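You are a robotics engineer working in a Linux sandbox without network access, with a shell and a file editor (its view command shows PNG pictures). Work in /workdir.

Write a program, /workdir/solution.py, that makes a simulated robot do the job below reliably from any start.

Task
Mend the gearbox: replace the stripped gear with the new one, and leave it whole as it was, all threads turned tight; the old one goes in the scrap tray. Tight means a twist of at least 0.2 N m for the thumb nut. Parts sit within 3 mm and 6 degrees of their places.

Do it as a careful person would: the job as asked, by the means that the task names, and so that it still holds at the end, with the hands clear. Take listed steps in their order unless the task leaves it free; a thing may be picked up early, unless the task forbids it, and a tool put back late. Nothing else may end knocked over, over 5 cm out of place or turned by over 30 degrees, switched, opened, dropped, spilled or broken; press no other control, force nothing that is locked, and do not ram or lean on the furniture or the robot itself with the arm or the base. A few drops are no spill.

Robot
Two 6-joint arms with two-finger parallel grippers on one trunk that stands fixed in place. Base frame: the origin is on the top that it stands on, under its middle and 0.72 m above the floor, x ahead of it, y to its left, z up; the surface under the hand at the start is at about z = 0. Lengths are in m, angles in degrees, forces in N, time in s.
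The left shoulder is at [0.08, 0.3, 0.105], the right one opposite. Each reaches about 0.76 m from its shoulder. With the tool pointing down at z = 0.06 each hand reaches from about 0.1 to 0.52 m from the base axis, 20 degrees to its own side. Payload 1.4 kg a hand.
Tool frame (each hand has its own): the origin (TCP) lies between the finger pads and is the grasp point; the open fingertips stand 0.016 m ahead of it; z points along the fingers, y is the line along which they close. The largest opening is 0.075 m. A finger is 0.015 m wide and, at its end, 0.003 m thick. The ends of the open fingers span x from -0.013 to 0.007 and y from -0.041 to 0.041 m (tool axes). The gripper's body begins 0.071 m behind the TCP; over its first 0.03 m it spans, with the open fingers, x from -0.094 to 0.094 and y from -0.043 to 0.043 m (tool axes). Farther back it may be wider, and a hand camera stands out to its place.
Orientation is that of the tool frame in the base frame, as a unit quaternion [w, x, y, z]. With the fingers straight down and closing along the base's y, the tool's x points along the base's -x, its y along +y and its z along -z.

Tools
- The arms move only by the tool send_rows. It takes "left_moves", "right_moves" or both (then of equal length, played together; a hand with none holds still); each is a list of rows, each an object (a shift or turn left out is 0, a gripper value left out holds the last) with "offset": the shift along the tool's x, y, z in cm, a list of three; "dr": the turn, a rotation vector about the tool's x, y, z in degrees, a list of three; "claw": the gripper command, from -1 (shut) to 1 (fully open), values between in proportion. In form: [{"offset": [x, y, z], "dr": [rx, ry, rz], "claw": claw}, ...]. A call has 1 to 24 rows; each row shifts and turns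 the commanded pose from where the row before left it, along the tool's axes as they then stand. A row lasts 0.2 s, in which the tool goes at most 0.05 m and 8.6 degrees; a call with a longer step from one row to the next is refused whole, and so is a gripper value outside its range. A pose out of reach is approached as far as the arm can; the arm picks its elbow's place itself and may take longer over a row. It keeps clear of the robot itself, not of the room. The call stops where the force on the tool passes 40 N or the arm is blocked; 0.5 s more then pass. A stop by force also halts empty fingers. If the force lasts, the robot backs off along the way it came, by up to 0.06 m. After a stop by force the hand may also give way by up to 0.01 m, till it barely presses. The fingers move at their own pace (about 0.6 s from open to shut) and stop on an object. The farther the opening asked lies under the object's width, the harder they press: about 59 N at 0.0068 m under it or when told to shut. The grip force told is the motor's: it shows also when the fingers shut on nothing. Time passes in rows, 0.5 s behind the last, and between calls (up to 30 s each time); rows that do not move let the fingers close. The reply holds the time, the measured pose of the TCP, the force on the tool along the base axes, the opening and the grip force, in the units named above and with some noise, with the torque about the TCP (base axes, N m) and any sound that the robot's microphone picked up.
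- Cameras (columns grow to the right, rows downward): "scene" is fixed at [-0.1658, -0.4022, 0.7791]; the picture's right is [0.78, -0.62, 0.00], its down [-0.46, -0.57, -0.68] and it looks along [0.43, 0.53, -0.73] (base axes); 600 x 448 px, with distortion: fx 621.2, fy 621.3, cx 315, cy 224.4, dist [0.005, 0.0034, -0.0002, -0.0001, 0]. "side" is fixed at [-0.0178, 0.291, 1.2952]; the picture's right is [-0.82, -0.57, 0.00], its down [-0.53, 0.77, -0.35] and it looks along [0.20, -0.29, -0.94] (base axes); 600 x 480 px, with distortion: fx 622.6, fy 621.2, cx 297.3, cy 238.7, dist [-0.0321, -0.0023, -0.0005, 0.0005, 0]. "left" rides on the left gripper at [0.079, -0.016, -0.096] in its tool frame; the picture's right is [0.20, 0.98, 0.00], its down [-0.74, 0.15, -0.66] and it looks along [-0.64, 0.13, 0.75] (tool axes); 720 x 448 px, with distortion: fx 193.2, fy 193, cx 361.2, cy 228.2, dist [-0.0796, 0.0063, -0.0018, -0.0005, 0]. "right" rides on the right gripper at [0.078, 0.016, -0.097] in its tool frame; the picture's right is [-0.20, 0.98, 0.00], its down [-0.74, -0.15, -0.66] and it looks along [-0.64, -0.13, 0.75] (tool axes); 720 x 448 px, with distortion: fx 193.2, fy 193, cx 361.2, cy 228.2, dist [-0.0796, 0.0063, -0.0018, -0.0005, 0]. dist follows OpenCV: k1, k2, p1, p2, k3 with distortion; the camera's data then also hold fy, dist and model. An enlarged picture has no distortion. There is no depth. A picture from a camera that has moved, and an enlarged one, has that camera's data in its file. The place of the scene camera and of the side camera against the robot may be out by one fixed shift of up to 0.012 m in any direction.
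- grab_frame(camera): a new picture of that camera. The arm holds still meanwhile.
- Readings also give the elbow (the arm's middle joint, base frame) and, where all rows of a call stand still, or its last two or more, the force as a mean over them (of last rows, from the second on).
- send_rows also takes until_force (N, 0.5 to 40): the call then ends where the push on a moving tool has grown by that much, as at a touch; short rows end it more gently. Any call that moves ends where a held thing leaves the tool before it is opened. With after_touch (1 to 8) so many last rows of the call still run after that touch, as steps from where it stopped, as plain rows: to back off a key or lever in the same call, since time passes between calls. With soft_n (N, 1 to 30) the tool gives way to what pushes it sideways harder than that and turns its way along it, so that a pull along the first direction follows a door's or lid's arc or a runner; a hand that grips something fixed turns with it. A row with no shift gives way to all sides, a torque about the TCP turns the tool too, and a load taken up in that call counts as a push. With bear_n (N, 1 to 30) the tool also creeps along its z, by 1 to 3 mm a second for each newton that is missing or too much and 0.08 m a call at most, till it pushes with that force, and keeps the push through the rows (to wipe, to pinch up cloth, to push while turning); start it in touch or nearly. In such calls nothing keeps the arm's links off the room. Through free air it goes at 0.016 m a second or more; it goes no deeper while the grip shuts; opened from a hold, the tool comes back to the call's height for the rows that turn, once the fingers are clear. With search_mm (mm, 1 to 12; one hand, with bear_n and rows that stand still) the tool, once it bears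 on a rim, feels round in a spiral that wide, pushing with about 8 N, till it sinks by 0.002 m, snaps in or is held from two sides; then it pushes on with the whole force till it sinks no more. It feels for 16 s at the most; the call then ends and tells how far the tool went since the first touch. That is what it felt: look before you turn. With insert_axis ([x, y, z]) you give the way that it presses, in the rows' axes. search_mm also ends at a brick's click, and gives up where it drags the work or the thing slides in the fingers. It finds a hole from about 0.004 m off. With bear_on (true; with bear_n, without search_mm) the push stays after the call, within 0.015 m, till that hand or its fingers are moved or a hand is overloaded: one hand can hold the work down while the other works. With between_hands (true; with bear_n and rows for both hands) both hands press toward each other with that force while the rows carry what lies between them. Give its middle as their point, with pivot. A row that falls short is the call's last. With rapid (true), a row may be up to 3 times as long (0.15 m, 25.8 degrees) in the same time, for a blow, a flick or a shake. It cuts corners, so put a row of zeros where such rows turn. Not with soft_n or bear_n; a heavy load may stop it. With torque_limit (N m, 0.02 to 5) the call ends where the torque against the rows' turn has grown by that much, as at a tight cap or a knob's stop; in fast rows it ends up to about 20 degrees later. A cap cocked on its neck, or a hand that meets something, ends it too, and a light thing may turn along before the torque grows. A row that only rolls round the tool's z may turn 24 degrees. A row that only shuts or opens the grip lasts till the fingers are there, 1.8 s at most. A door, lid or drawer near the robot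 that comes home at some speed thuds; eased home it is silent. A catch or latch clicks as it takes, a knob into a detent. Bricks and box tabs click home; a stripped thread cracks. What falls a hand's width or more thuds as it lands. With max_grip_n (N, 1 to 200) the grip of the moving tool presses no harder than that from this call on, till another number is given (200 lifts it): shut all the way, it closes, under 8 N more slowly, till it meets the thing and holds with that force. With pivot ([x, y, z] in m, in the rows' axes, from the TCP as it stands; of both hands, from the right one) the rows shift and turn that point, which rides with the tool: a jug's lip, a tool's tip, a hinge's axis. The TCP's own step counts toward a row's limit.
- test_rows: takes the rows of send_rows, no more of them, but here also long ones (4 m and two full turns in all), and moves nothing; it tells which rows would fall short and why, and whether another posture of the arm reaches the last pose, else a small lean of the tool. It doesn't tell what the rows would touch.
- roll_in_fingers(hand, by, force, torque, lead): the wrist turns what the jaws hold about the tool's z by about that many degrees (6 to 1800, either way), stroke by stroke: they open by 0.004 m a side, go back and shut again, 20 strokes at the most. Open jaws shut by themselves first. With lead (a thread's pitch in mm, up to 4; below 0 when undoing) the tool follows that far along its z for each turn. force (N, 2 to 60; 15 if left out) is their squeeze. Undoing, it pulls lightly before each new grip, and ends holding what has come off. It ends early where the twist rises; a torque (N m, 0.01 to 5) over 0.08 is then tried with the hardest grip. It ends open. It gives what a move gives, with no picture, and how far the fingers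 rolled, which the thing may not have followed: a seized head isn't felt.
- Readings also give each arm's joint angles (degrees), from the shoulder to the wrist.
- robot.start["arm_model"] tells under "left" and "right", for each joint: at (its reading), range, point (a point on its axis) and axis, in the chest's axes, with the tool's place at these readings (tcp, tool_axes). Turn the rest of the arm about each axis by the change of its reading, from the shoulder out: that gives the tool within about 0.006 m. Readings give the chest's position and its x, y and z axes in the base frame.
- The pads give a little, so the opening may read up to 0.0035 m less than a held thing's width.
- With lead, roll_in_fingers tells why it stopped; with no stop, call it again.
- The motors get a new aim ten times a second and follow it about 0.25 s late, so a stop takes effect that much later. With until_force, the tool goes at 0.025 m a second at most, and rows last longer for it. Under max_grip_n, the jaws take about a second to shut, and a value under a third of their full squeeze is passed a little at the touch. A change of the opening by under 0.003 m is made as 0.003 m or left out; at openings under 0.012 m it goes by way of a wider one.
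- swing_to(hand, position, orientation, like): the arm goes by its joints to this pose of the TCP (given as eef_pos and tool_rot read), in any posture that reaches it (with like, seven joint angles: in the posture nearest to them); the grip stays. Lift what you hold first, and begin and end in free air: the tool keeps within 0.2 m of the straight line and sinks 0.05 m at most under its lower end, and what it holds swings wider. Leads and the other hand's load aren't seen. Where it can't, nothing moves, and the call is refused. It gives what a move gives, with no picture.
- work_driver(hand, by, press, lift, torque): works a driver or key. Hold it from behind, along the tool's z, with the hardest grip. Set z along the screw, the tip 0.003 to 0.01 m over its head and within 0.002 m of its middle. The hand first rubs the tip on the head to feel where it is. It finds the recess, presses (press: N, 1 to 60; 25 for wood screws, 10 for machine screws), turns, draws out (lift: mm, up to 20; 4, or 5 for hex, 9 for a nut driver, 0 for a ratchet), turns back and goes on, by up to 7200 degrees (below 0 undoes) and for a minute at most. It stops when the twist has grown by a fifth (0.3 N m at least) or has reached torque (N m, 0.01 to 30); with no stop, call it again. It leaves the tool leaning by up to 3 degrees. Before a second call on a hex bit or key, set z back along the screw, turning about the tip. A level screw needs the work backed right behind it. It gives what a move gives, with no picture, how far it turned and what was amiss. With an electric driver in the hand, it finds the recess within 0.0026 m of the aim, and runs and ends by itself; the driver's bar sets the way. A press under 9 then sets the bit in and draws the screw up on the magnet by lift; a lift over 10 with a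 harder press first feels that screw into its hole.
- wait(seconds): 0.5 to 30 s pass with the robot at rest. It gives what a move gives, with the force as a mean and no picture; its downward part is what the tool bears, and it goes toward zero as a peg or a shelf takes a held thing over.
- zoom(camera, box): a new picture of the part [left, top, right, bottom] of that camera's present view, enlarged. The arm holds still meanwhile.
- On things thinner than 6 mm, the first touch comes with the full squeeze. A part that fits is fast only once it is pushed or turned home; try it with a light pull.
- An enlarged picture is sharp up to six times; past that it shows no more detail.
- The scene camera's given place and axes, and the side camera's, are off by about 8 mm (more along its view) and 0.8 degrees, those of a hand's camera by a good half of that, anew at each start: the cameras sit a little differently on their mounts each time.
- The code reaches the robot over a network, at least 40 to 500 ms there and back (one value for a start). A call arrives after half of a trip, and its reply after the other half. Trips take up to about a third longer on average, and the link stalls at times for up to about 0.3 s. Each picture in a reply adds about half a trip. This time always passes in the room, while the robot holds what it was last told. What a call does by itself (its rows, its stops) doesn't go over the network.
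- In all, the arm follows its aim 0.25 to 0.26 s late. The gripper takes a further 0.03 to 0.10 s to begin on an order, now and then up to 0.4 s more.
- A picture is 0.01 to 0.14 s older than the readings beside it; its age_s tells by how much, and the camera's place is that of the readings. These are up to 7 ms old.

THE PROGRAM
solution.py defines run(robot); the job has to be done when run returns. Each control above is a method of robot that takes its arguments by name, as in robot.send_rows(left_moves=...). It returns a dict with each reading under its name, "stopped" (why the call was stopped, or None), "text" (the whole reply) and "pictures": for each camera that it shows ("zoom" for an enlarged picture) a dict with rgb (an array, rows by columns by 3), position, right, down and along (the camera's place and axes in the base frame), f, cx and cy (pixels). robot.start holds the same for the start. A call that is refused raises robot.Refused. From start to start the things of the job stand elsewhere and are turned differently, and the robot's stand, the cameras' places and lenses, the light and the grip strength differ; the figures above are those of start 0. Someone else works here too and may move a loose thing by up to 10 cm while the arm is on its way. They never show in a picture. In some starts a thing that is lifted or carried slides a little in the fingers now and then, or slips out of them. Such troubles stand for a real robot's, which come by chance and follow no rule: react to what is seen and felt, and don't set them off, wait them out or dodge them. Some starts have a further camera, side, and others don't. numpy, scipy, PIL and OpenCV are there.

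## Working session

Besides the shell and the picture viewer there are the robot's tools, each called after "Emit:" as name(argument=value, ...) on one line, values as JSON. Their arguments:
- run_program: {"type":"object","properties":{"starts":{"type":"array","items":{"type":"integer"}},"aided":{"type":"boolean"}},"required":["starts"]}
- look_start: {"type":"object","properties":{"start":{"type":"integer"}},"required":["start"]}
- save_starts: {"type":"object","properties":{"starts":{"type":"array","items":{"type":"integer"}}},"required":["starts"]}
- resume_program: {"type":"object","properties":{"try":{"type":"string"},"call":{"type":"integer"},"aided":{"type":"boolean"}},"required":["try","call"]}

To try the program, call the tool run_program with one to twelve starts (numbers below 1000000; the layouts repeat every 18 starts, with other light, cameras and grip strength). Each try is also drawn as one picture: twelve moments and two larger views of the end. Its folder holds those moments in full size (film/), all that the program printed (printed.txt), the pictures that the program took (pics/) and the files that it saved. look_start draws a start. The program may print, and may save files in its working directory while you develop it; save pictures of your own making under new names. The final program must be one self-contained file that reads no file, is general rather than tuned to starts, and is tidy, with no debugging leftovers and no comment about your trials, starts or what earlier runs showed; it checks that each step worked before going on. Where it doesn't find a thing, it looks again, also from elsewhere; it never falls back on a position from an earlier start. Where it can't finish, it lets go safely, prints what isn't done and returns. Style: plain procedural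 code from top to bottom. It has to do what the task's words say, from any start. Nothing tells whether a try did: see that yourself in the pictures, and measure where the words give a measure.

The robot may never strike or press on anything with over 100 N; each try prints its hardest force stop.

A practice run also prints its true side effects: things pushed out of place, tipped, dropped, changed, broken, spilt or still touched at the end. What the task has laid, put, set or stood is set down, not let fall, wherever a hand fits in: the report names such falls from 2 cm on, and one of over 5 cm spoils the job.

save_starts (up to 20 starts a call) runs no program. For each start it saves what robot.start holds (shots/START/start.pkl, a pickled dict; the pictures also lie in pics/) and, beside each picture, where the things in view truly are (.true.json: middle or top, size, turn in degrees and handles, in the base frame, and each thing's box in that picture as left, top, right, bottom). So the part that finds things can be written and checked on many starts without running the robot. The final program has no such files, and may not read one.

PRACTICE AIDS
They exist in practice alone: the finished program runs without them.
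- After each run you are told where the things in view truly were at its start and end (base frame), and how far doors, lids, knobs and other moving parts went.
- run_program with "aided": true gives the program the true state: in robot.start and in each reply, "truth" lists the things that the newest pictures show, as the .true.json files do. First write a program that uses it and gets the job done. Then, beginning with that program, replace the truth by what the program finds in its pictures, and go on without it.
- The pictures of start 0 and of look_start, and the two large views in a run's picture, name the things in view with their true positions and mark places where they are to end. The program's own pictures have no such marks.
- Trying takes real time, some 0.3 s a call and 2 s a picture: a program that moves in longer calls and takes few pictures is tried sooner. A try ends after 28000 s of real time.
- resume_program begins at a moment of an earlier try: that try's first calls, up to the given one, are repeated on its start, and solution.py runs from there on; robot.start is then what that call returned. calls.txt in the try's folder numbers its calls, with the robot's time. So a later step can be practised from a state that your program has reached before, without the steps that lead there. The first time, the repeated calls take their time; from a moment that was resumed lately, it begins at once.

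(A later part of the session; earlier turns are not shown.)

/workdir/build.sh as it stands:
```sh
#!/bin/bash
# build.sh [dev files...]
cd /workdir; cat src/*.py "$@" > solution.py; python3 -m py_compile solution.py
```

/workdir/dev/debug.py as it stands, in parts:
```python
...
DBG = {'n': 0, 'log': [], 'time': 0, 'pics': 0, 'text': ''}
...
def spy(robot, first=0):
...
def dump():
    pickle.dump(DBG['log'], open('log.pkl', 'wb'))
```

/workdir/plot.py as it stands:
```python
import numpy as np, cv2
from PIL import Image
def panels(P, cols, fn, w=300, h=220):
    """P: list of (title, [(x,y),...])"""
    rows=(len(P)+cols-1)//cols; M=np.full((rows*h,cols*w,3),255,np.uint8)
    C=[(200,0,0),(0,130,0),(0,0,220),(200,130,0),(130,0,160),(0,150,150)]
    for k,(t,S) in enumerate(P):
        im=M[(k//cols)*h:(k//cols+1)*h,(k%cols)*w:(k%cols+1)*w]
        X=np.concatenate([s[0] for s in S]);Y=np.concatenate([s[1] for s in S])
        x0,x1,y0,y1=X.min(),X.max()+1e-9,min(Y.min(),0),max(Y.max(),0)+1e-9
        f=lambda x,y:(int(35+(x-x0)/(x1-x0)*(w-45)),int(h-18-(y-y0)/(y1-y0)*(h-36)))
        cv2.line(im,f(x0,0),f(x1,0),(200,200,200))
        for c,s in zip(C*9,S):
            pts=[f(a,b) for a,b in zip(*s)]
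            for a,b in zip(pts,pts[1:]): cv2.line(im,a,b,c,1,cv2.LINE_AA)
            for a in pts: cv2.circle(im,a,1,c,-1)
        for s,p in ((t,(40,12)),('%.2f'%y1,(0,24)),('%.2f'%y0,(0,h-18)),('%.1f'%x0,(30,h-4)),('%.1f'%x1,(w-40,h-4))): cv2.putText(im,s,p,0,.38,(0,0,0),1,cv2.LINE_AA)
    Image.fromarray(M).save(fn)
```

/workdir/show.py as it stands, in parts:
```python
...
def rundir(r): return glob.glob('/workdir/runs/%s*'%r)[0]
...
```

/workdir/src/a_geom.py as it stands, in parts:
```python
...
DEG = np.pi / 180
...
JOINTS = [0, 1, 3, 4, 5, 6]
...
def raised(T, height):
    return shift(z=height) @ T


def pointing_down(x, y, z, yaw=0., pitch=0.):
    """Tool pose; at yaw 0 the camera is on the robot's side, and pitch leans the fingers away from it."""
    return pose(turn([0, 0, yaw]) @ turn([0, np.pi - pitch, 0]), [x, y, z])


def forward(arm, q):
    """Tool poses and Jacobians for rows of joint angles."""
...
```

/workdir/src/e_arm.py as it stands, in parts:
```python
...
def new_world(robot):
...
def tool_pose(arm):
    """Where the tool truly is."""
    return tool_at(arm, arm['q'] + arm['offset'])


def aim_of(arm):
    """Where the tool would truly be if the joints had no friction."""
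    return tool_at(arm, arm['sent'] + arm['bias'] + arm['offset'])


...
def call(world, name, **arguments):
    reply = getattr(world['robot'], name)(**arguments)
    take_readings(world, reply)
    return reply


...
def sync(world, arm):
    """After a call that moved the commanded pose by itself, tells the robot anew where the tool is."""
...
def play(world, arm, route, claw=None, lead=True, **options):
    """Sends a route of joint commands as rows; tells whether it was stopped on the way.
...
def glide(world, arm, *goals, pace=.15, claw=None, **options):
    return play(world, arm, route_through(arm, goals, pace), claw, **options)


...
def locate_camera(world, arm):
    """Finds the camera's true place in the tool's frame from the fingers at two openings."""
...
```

View /workdir/v/m.png

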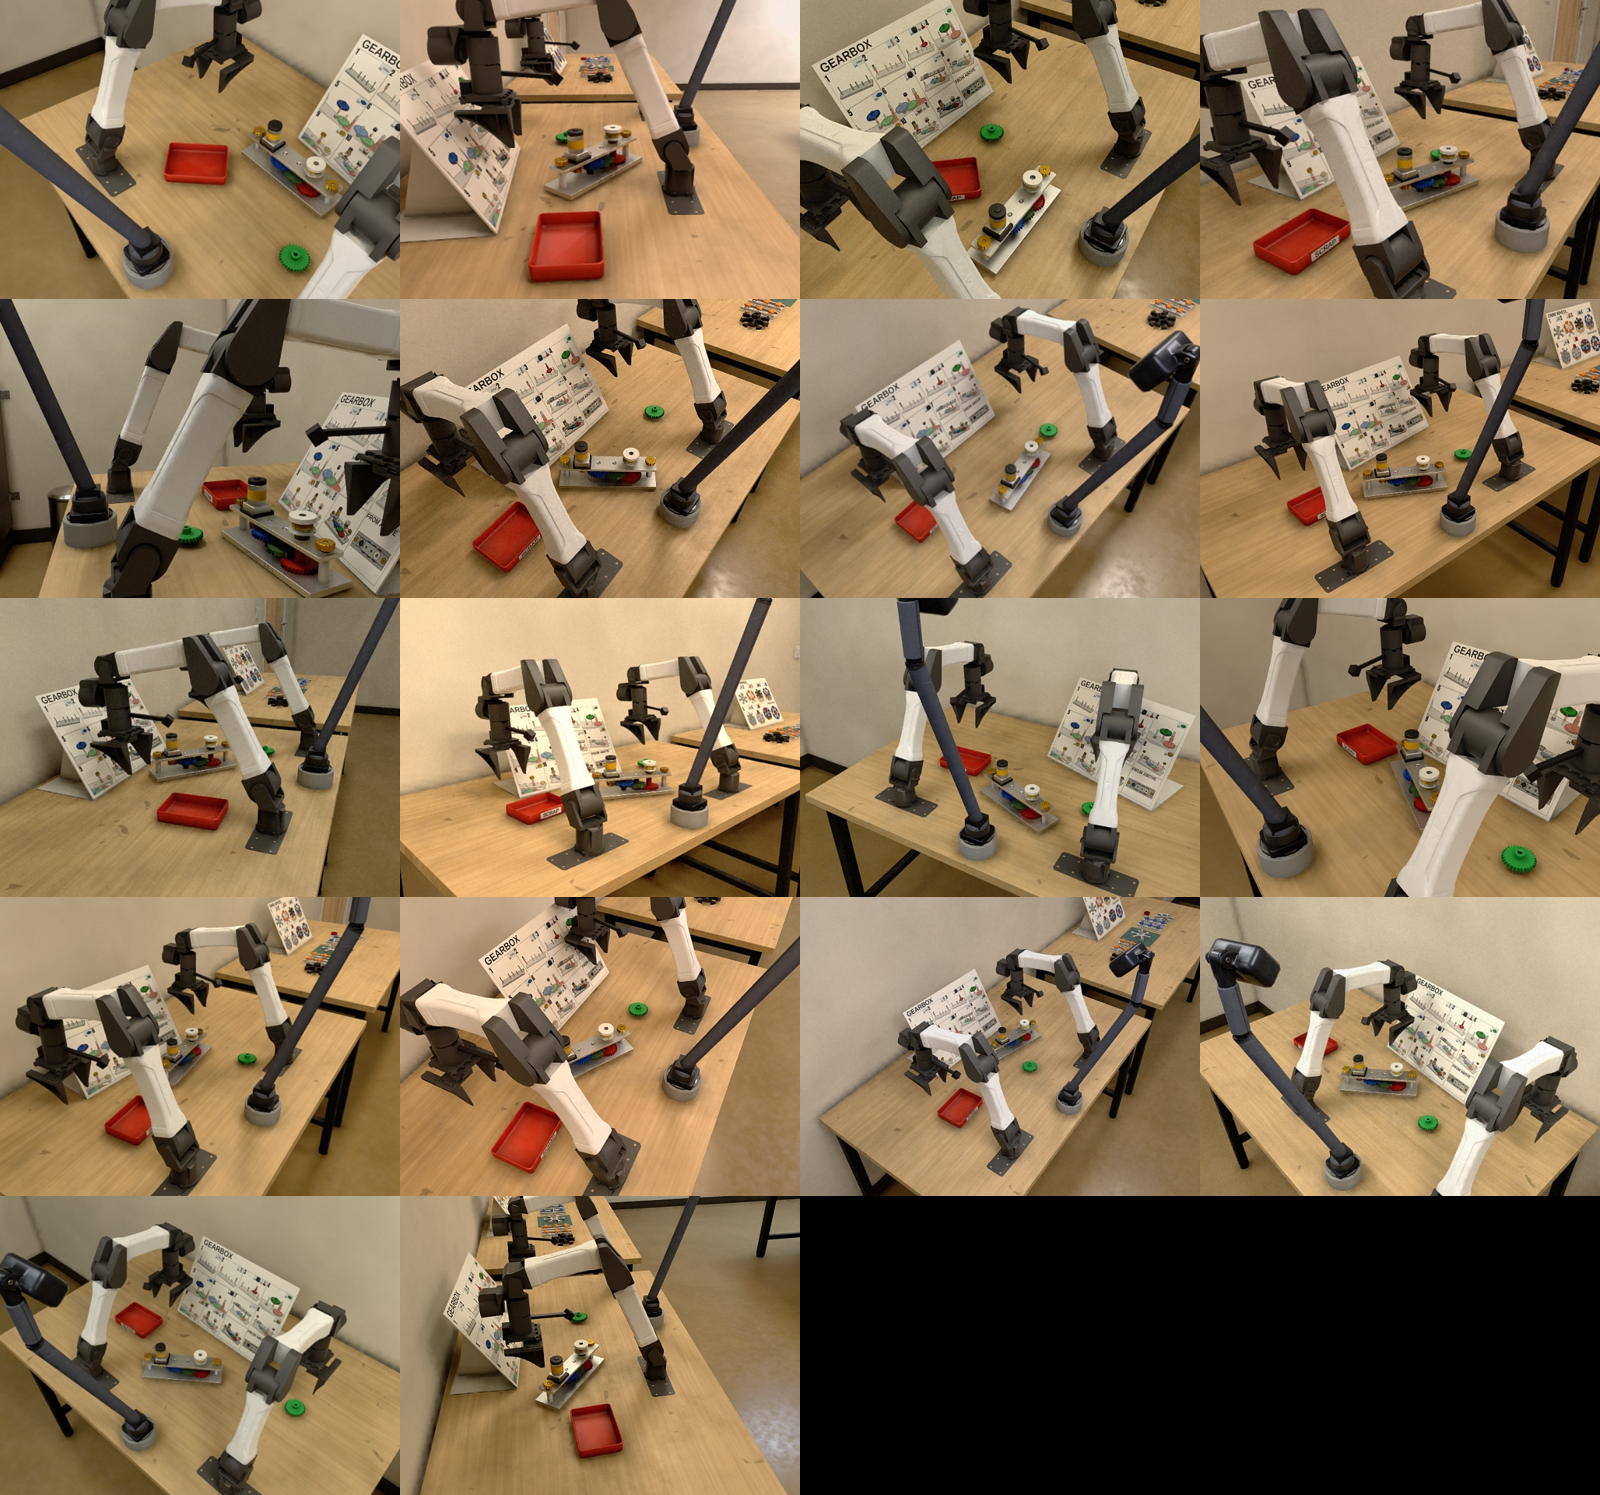

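```bash
cd /workdir && python3 - <<'E'
exec(open('/workdir/show.py').read().split("if __name__")[0])
from plot import panels
P=[]
w=pickle.load(open(rundir('009')+'/ck184.pkl','rb')); arm=w['arms']['right']
for s in (21,22,24):
    d=f'/workdir/runs/008_start{s}'
    r=pickle.load(open(d+'/rec.pkl','rb')); L={e['reply']['time']:e['reply'] for e in pickle.load(open(d+'/log.pkl','rb')) if 'reply' in e}
    lag=[];tau=[]
    for sent,q,t in r:
        J=forward(arm,q[None])[1][0]; tau.append(J.T@np.r_[L[t]['right_contact_force'],L[t]['right_torque']]); lag.append(q-sent)
    lag=np.array(lag);tau=np.array(tau)
    print(s,'slope',[round(np.polyfit(lag[:,j],tau[:,j],1)[0],1) for j in range(6)],'corr',[round(np.corrcoef(lag[:,j],tau[:,j])[0,1],2) for j in range(6)],'sd',tau.std(0))
    for j in range(6): P.append((f's{s} j{j}',[(lag[:51,j]/DEG,tau[:51,j]),(lag[51:,j]/DEG,tau[51:,j])]))
panels(P,6,'/workdir/v/p.png',250,220)
L=pickle.load(open(rundir('010')+'/log.pkl','rb'))
for e in L:
    if e['n'] in (190,191,193) and 'reply' in e:
        r=e['reply']; q=np.radians(r['right_joint angles'])[JOINTS]; J=forward(arm,q[None])[1][0]; print(q/DEG,J.T@np.r_[r['right_contact_force'],r['right_torque']], [x['offset'] for x in e['args']['right_moves']][-3:])
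E
```

```text
21 slope [np.float64(22.7), np.float64(22.1), np.float64(22.7), np.float64(14.4), np.float64(-12.4), np.float64(5.9)] corr [np.float64(0.64), np.float64(0.77), np.float64(0.43), np.float64(0.32), np.float64(-0.66), np.float64(0.67)] sd [0.18 0.26 0.43 0.25 0.15 0.07]
22 slope [np.float64(23.4), np.float64(19.8), np.float64(19.7), np.float64(13.7), np.float64(-13.3), np.float64(6.0)] corr [np.float64(0.62), np.float64(0.75), np.float64(0.38), np.float64(0.36), np.float64(-0.71), np.float64(0.63)] sd [0.19 0.26 0.41 0.26 0.15 0.07]
24 slope [np.float64(12.2), np.float64(23.7), np.float64(27.8), np.float64(5.5), np.float64(-11.3), np.float64(4.4)] corr [np.float64(0.43), np.float64(0.75), np.float64(0.52), np.float64(0.14), np.float64(-0.58), np.float64(0.53)] sd [0.15 0.28 0.44 0.25 0.14 0.07]
[ 13.9  -0.5 112.8  65.   91.  -96. ] [-0.48  0.    0.46  0.12 -0.07  0.18] [[-0.00258, 0.05244, -0.06068], [0.00411, 0.03801, -0.06848], [0.02006, 0.02995, -0.07107]]
[ 14.   -0.5 112.7  65.3  91.  -96. ] [-0.58  1.74  2.53  0.58 -0.06  0.16] [[0.03456, -0.24464, -0.72777], [0.00437, -0.01005, -0.24999]]
[ 14.   -0.5 112.9  64.9  91.1 -96.1] [-0.45 -0.44 -0.76 -0.41  0.21 -0.03] [[-0.03705, 0.25491, 0.83119], [-0.00746, 0.02523, 0.36069]]
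```

View /workdir/v/p.png

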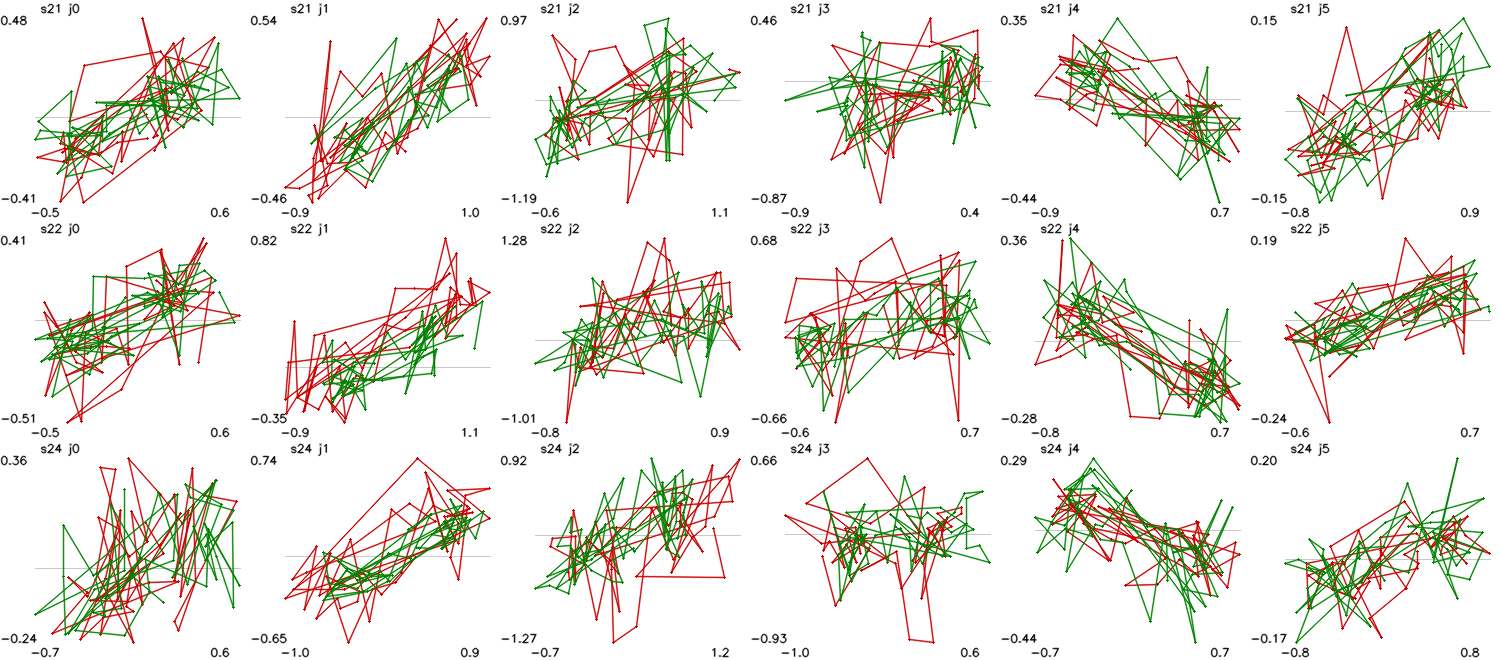

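```bash
cd /workdir && cat > dev/x5.py <<'E'


def run(robot):
    try:
        world = new_world(spy(robot)); DBG['world'] = world
        views = []
        for arm in world['arms'].values():
            T = aim_of(arm)
            glide(world, arm, pointing_down(T[0, 3] - .01, T[1, 3], .175, 0, .2), pointing_down(.27, .36 * arm['side'], .19, 0, .25))
            locate_camera(world, arm)
        for arm in world['arms'].values():
            s = arm['side']
            for P in (pointing_down(.27, .36 * s, .19, .2 * s, .25), pointing_down(.25, .14 * s, .19, -.3 * s, .25), pointing_down(.22, .3 * s, .19, -1. * s, .25)):
                glide(world, arm, P)
                pic = call(world, 'grab_frame', camera=arm['hand'])['pictures'][arm['hand']]
                views.append({'pic': pic, 'camera': tool_pose(arm) @ arm['mount'], 'mount': arm['mount'], 'opening': arm['opening'], 'hand': arm['hand'], 'q': arm['q'].copy()})
        pickle.dump(views, open('views.pkl', 'wb'))
        arm = world['arms']['right']
        rec = []
        glide(world, arm, pointing_down(.25, -.5, .18), pointing_down(.25, -.5, .04), claw=-1)
        glide(world, arm, pointing_down(.25, -.5, .0), pace=.02, until_force=5)
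        sync(world, arm)
        glide(world, arm, raised(aim_of(arm), -.01), pace=.02)
        q0 = arm['sent'].copy()
        for j, size in enumerate((1, .7, .7, 2, 2, 3)):
            for a in (1, -1, 0):
                play(world, arm, [q0 + a * size * DEG * np.eye(6)[j]], lead=False)
                r = call(world, 'wait', seconds=.6)
                rec.append((arm['sent'].copy(), arm['q'].copy(), np.r_[r['right_mean force'], r['right_torque']]))
        glide(world, arm, pointing_down(.25, -.5, .08))
        pickle.dump(rec, open('rec.pkl', 'wb'))
    finally:
        dump()
E
./build.sh dev/debug.py dev/x5.py
```

```text
(no output)
```

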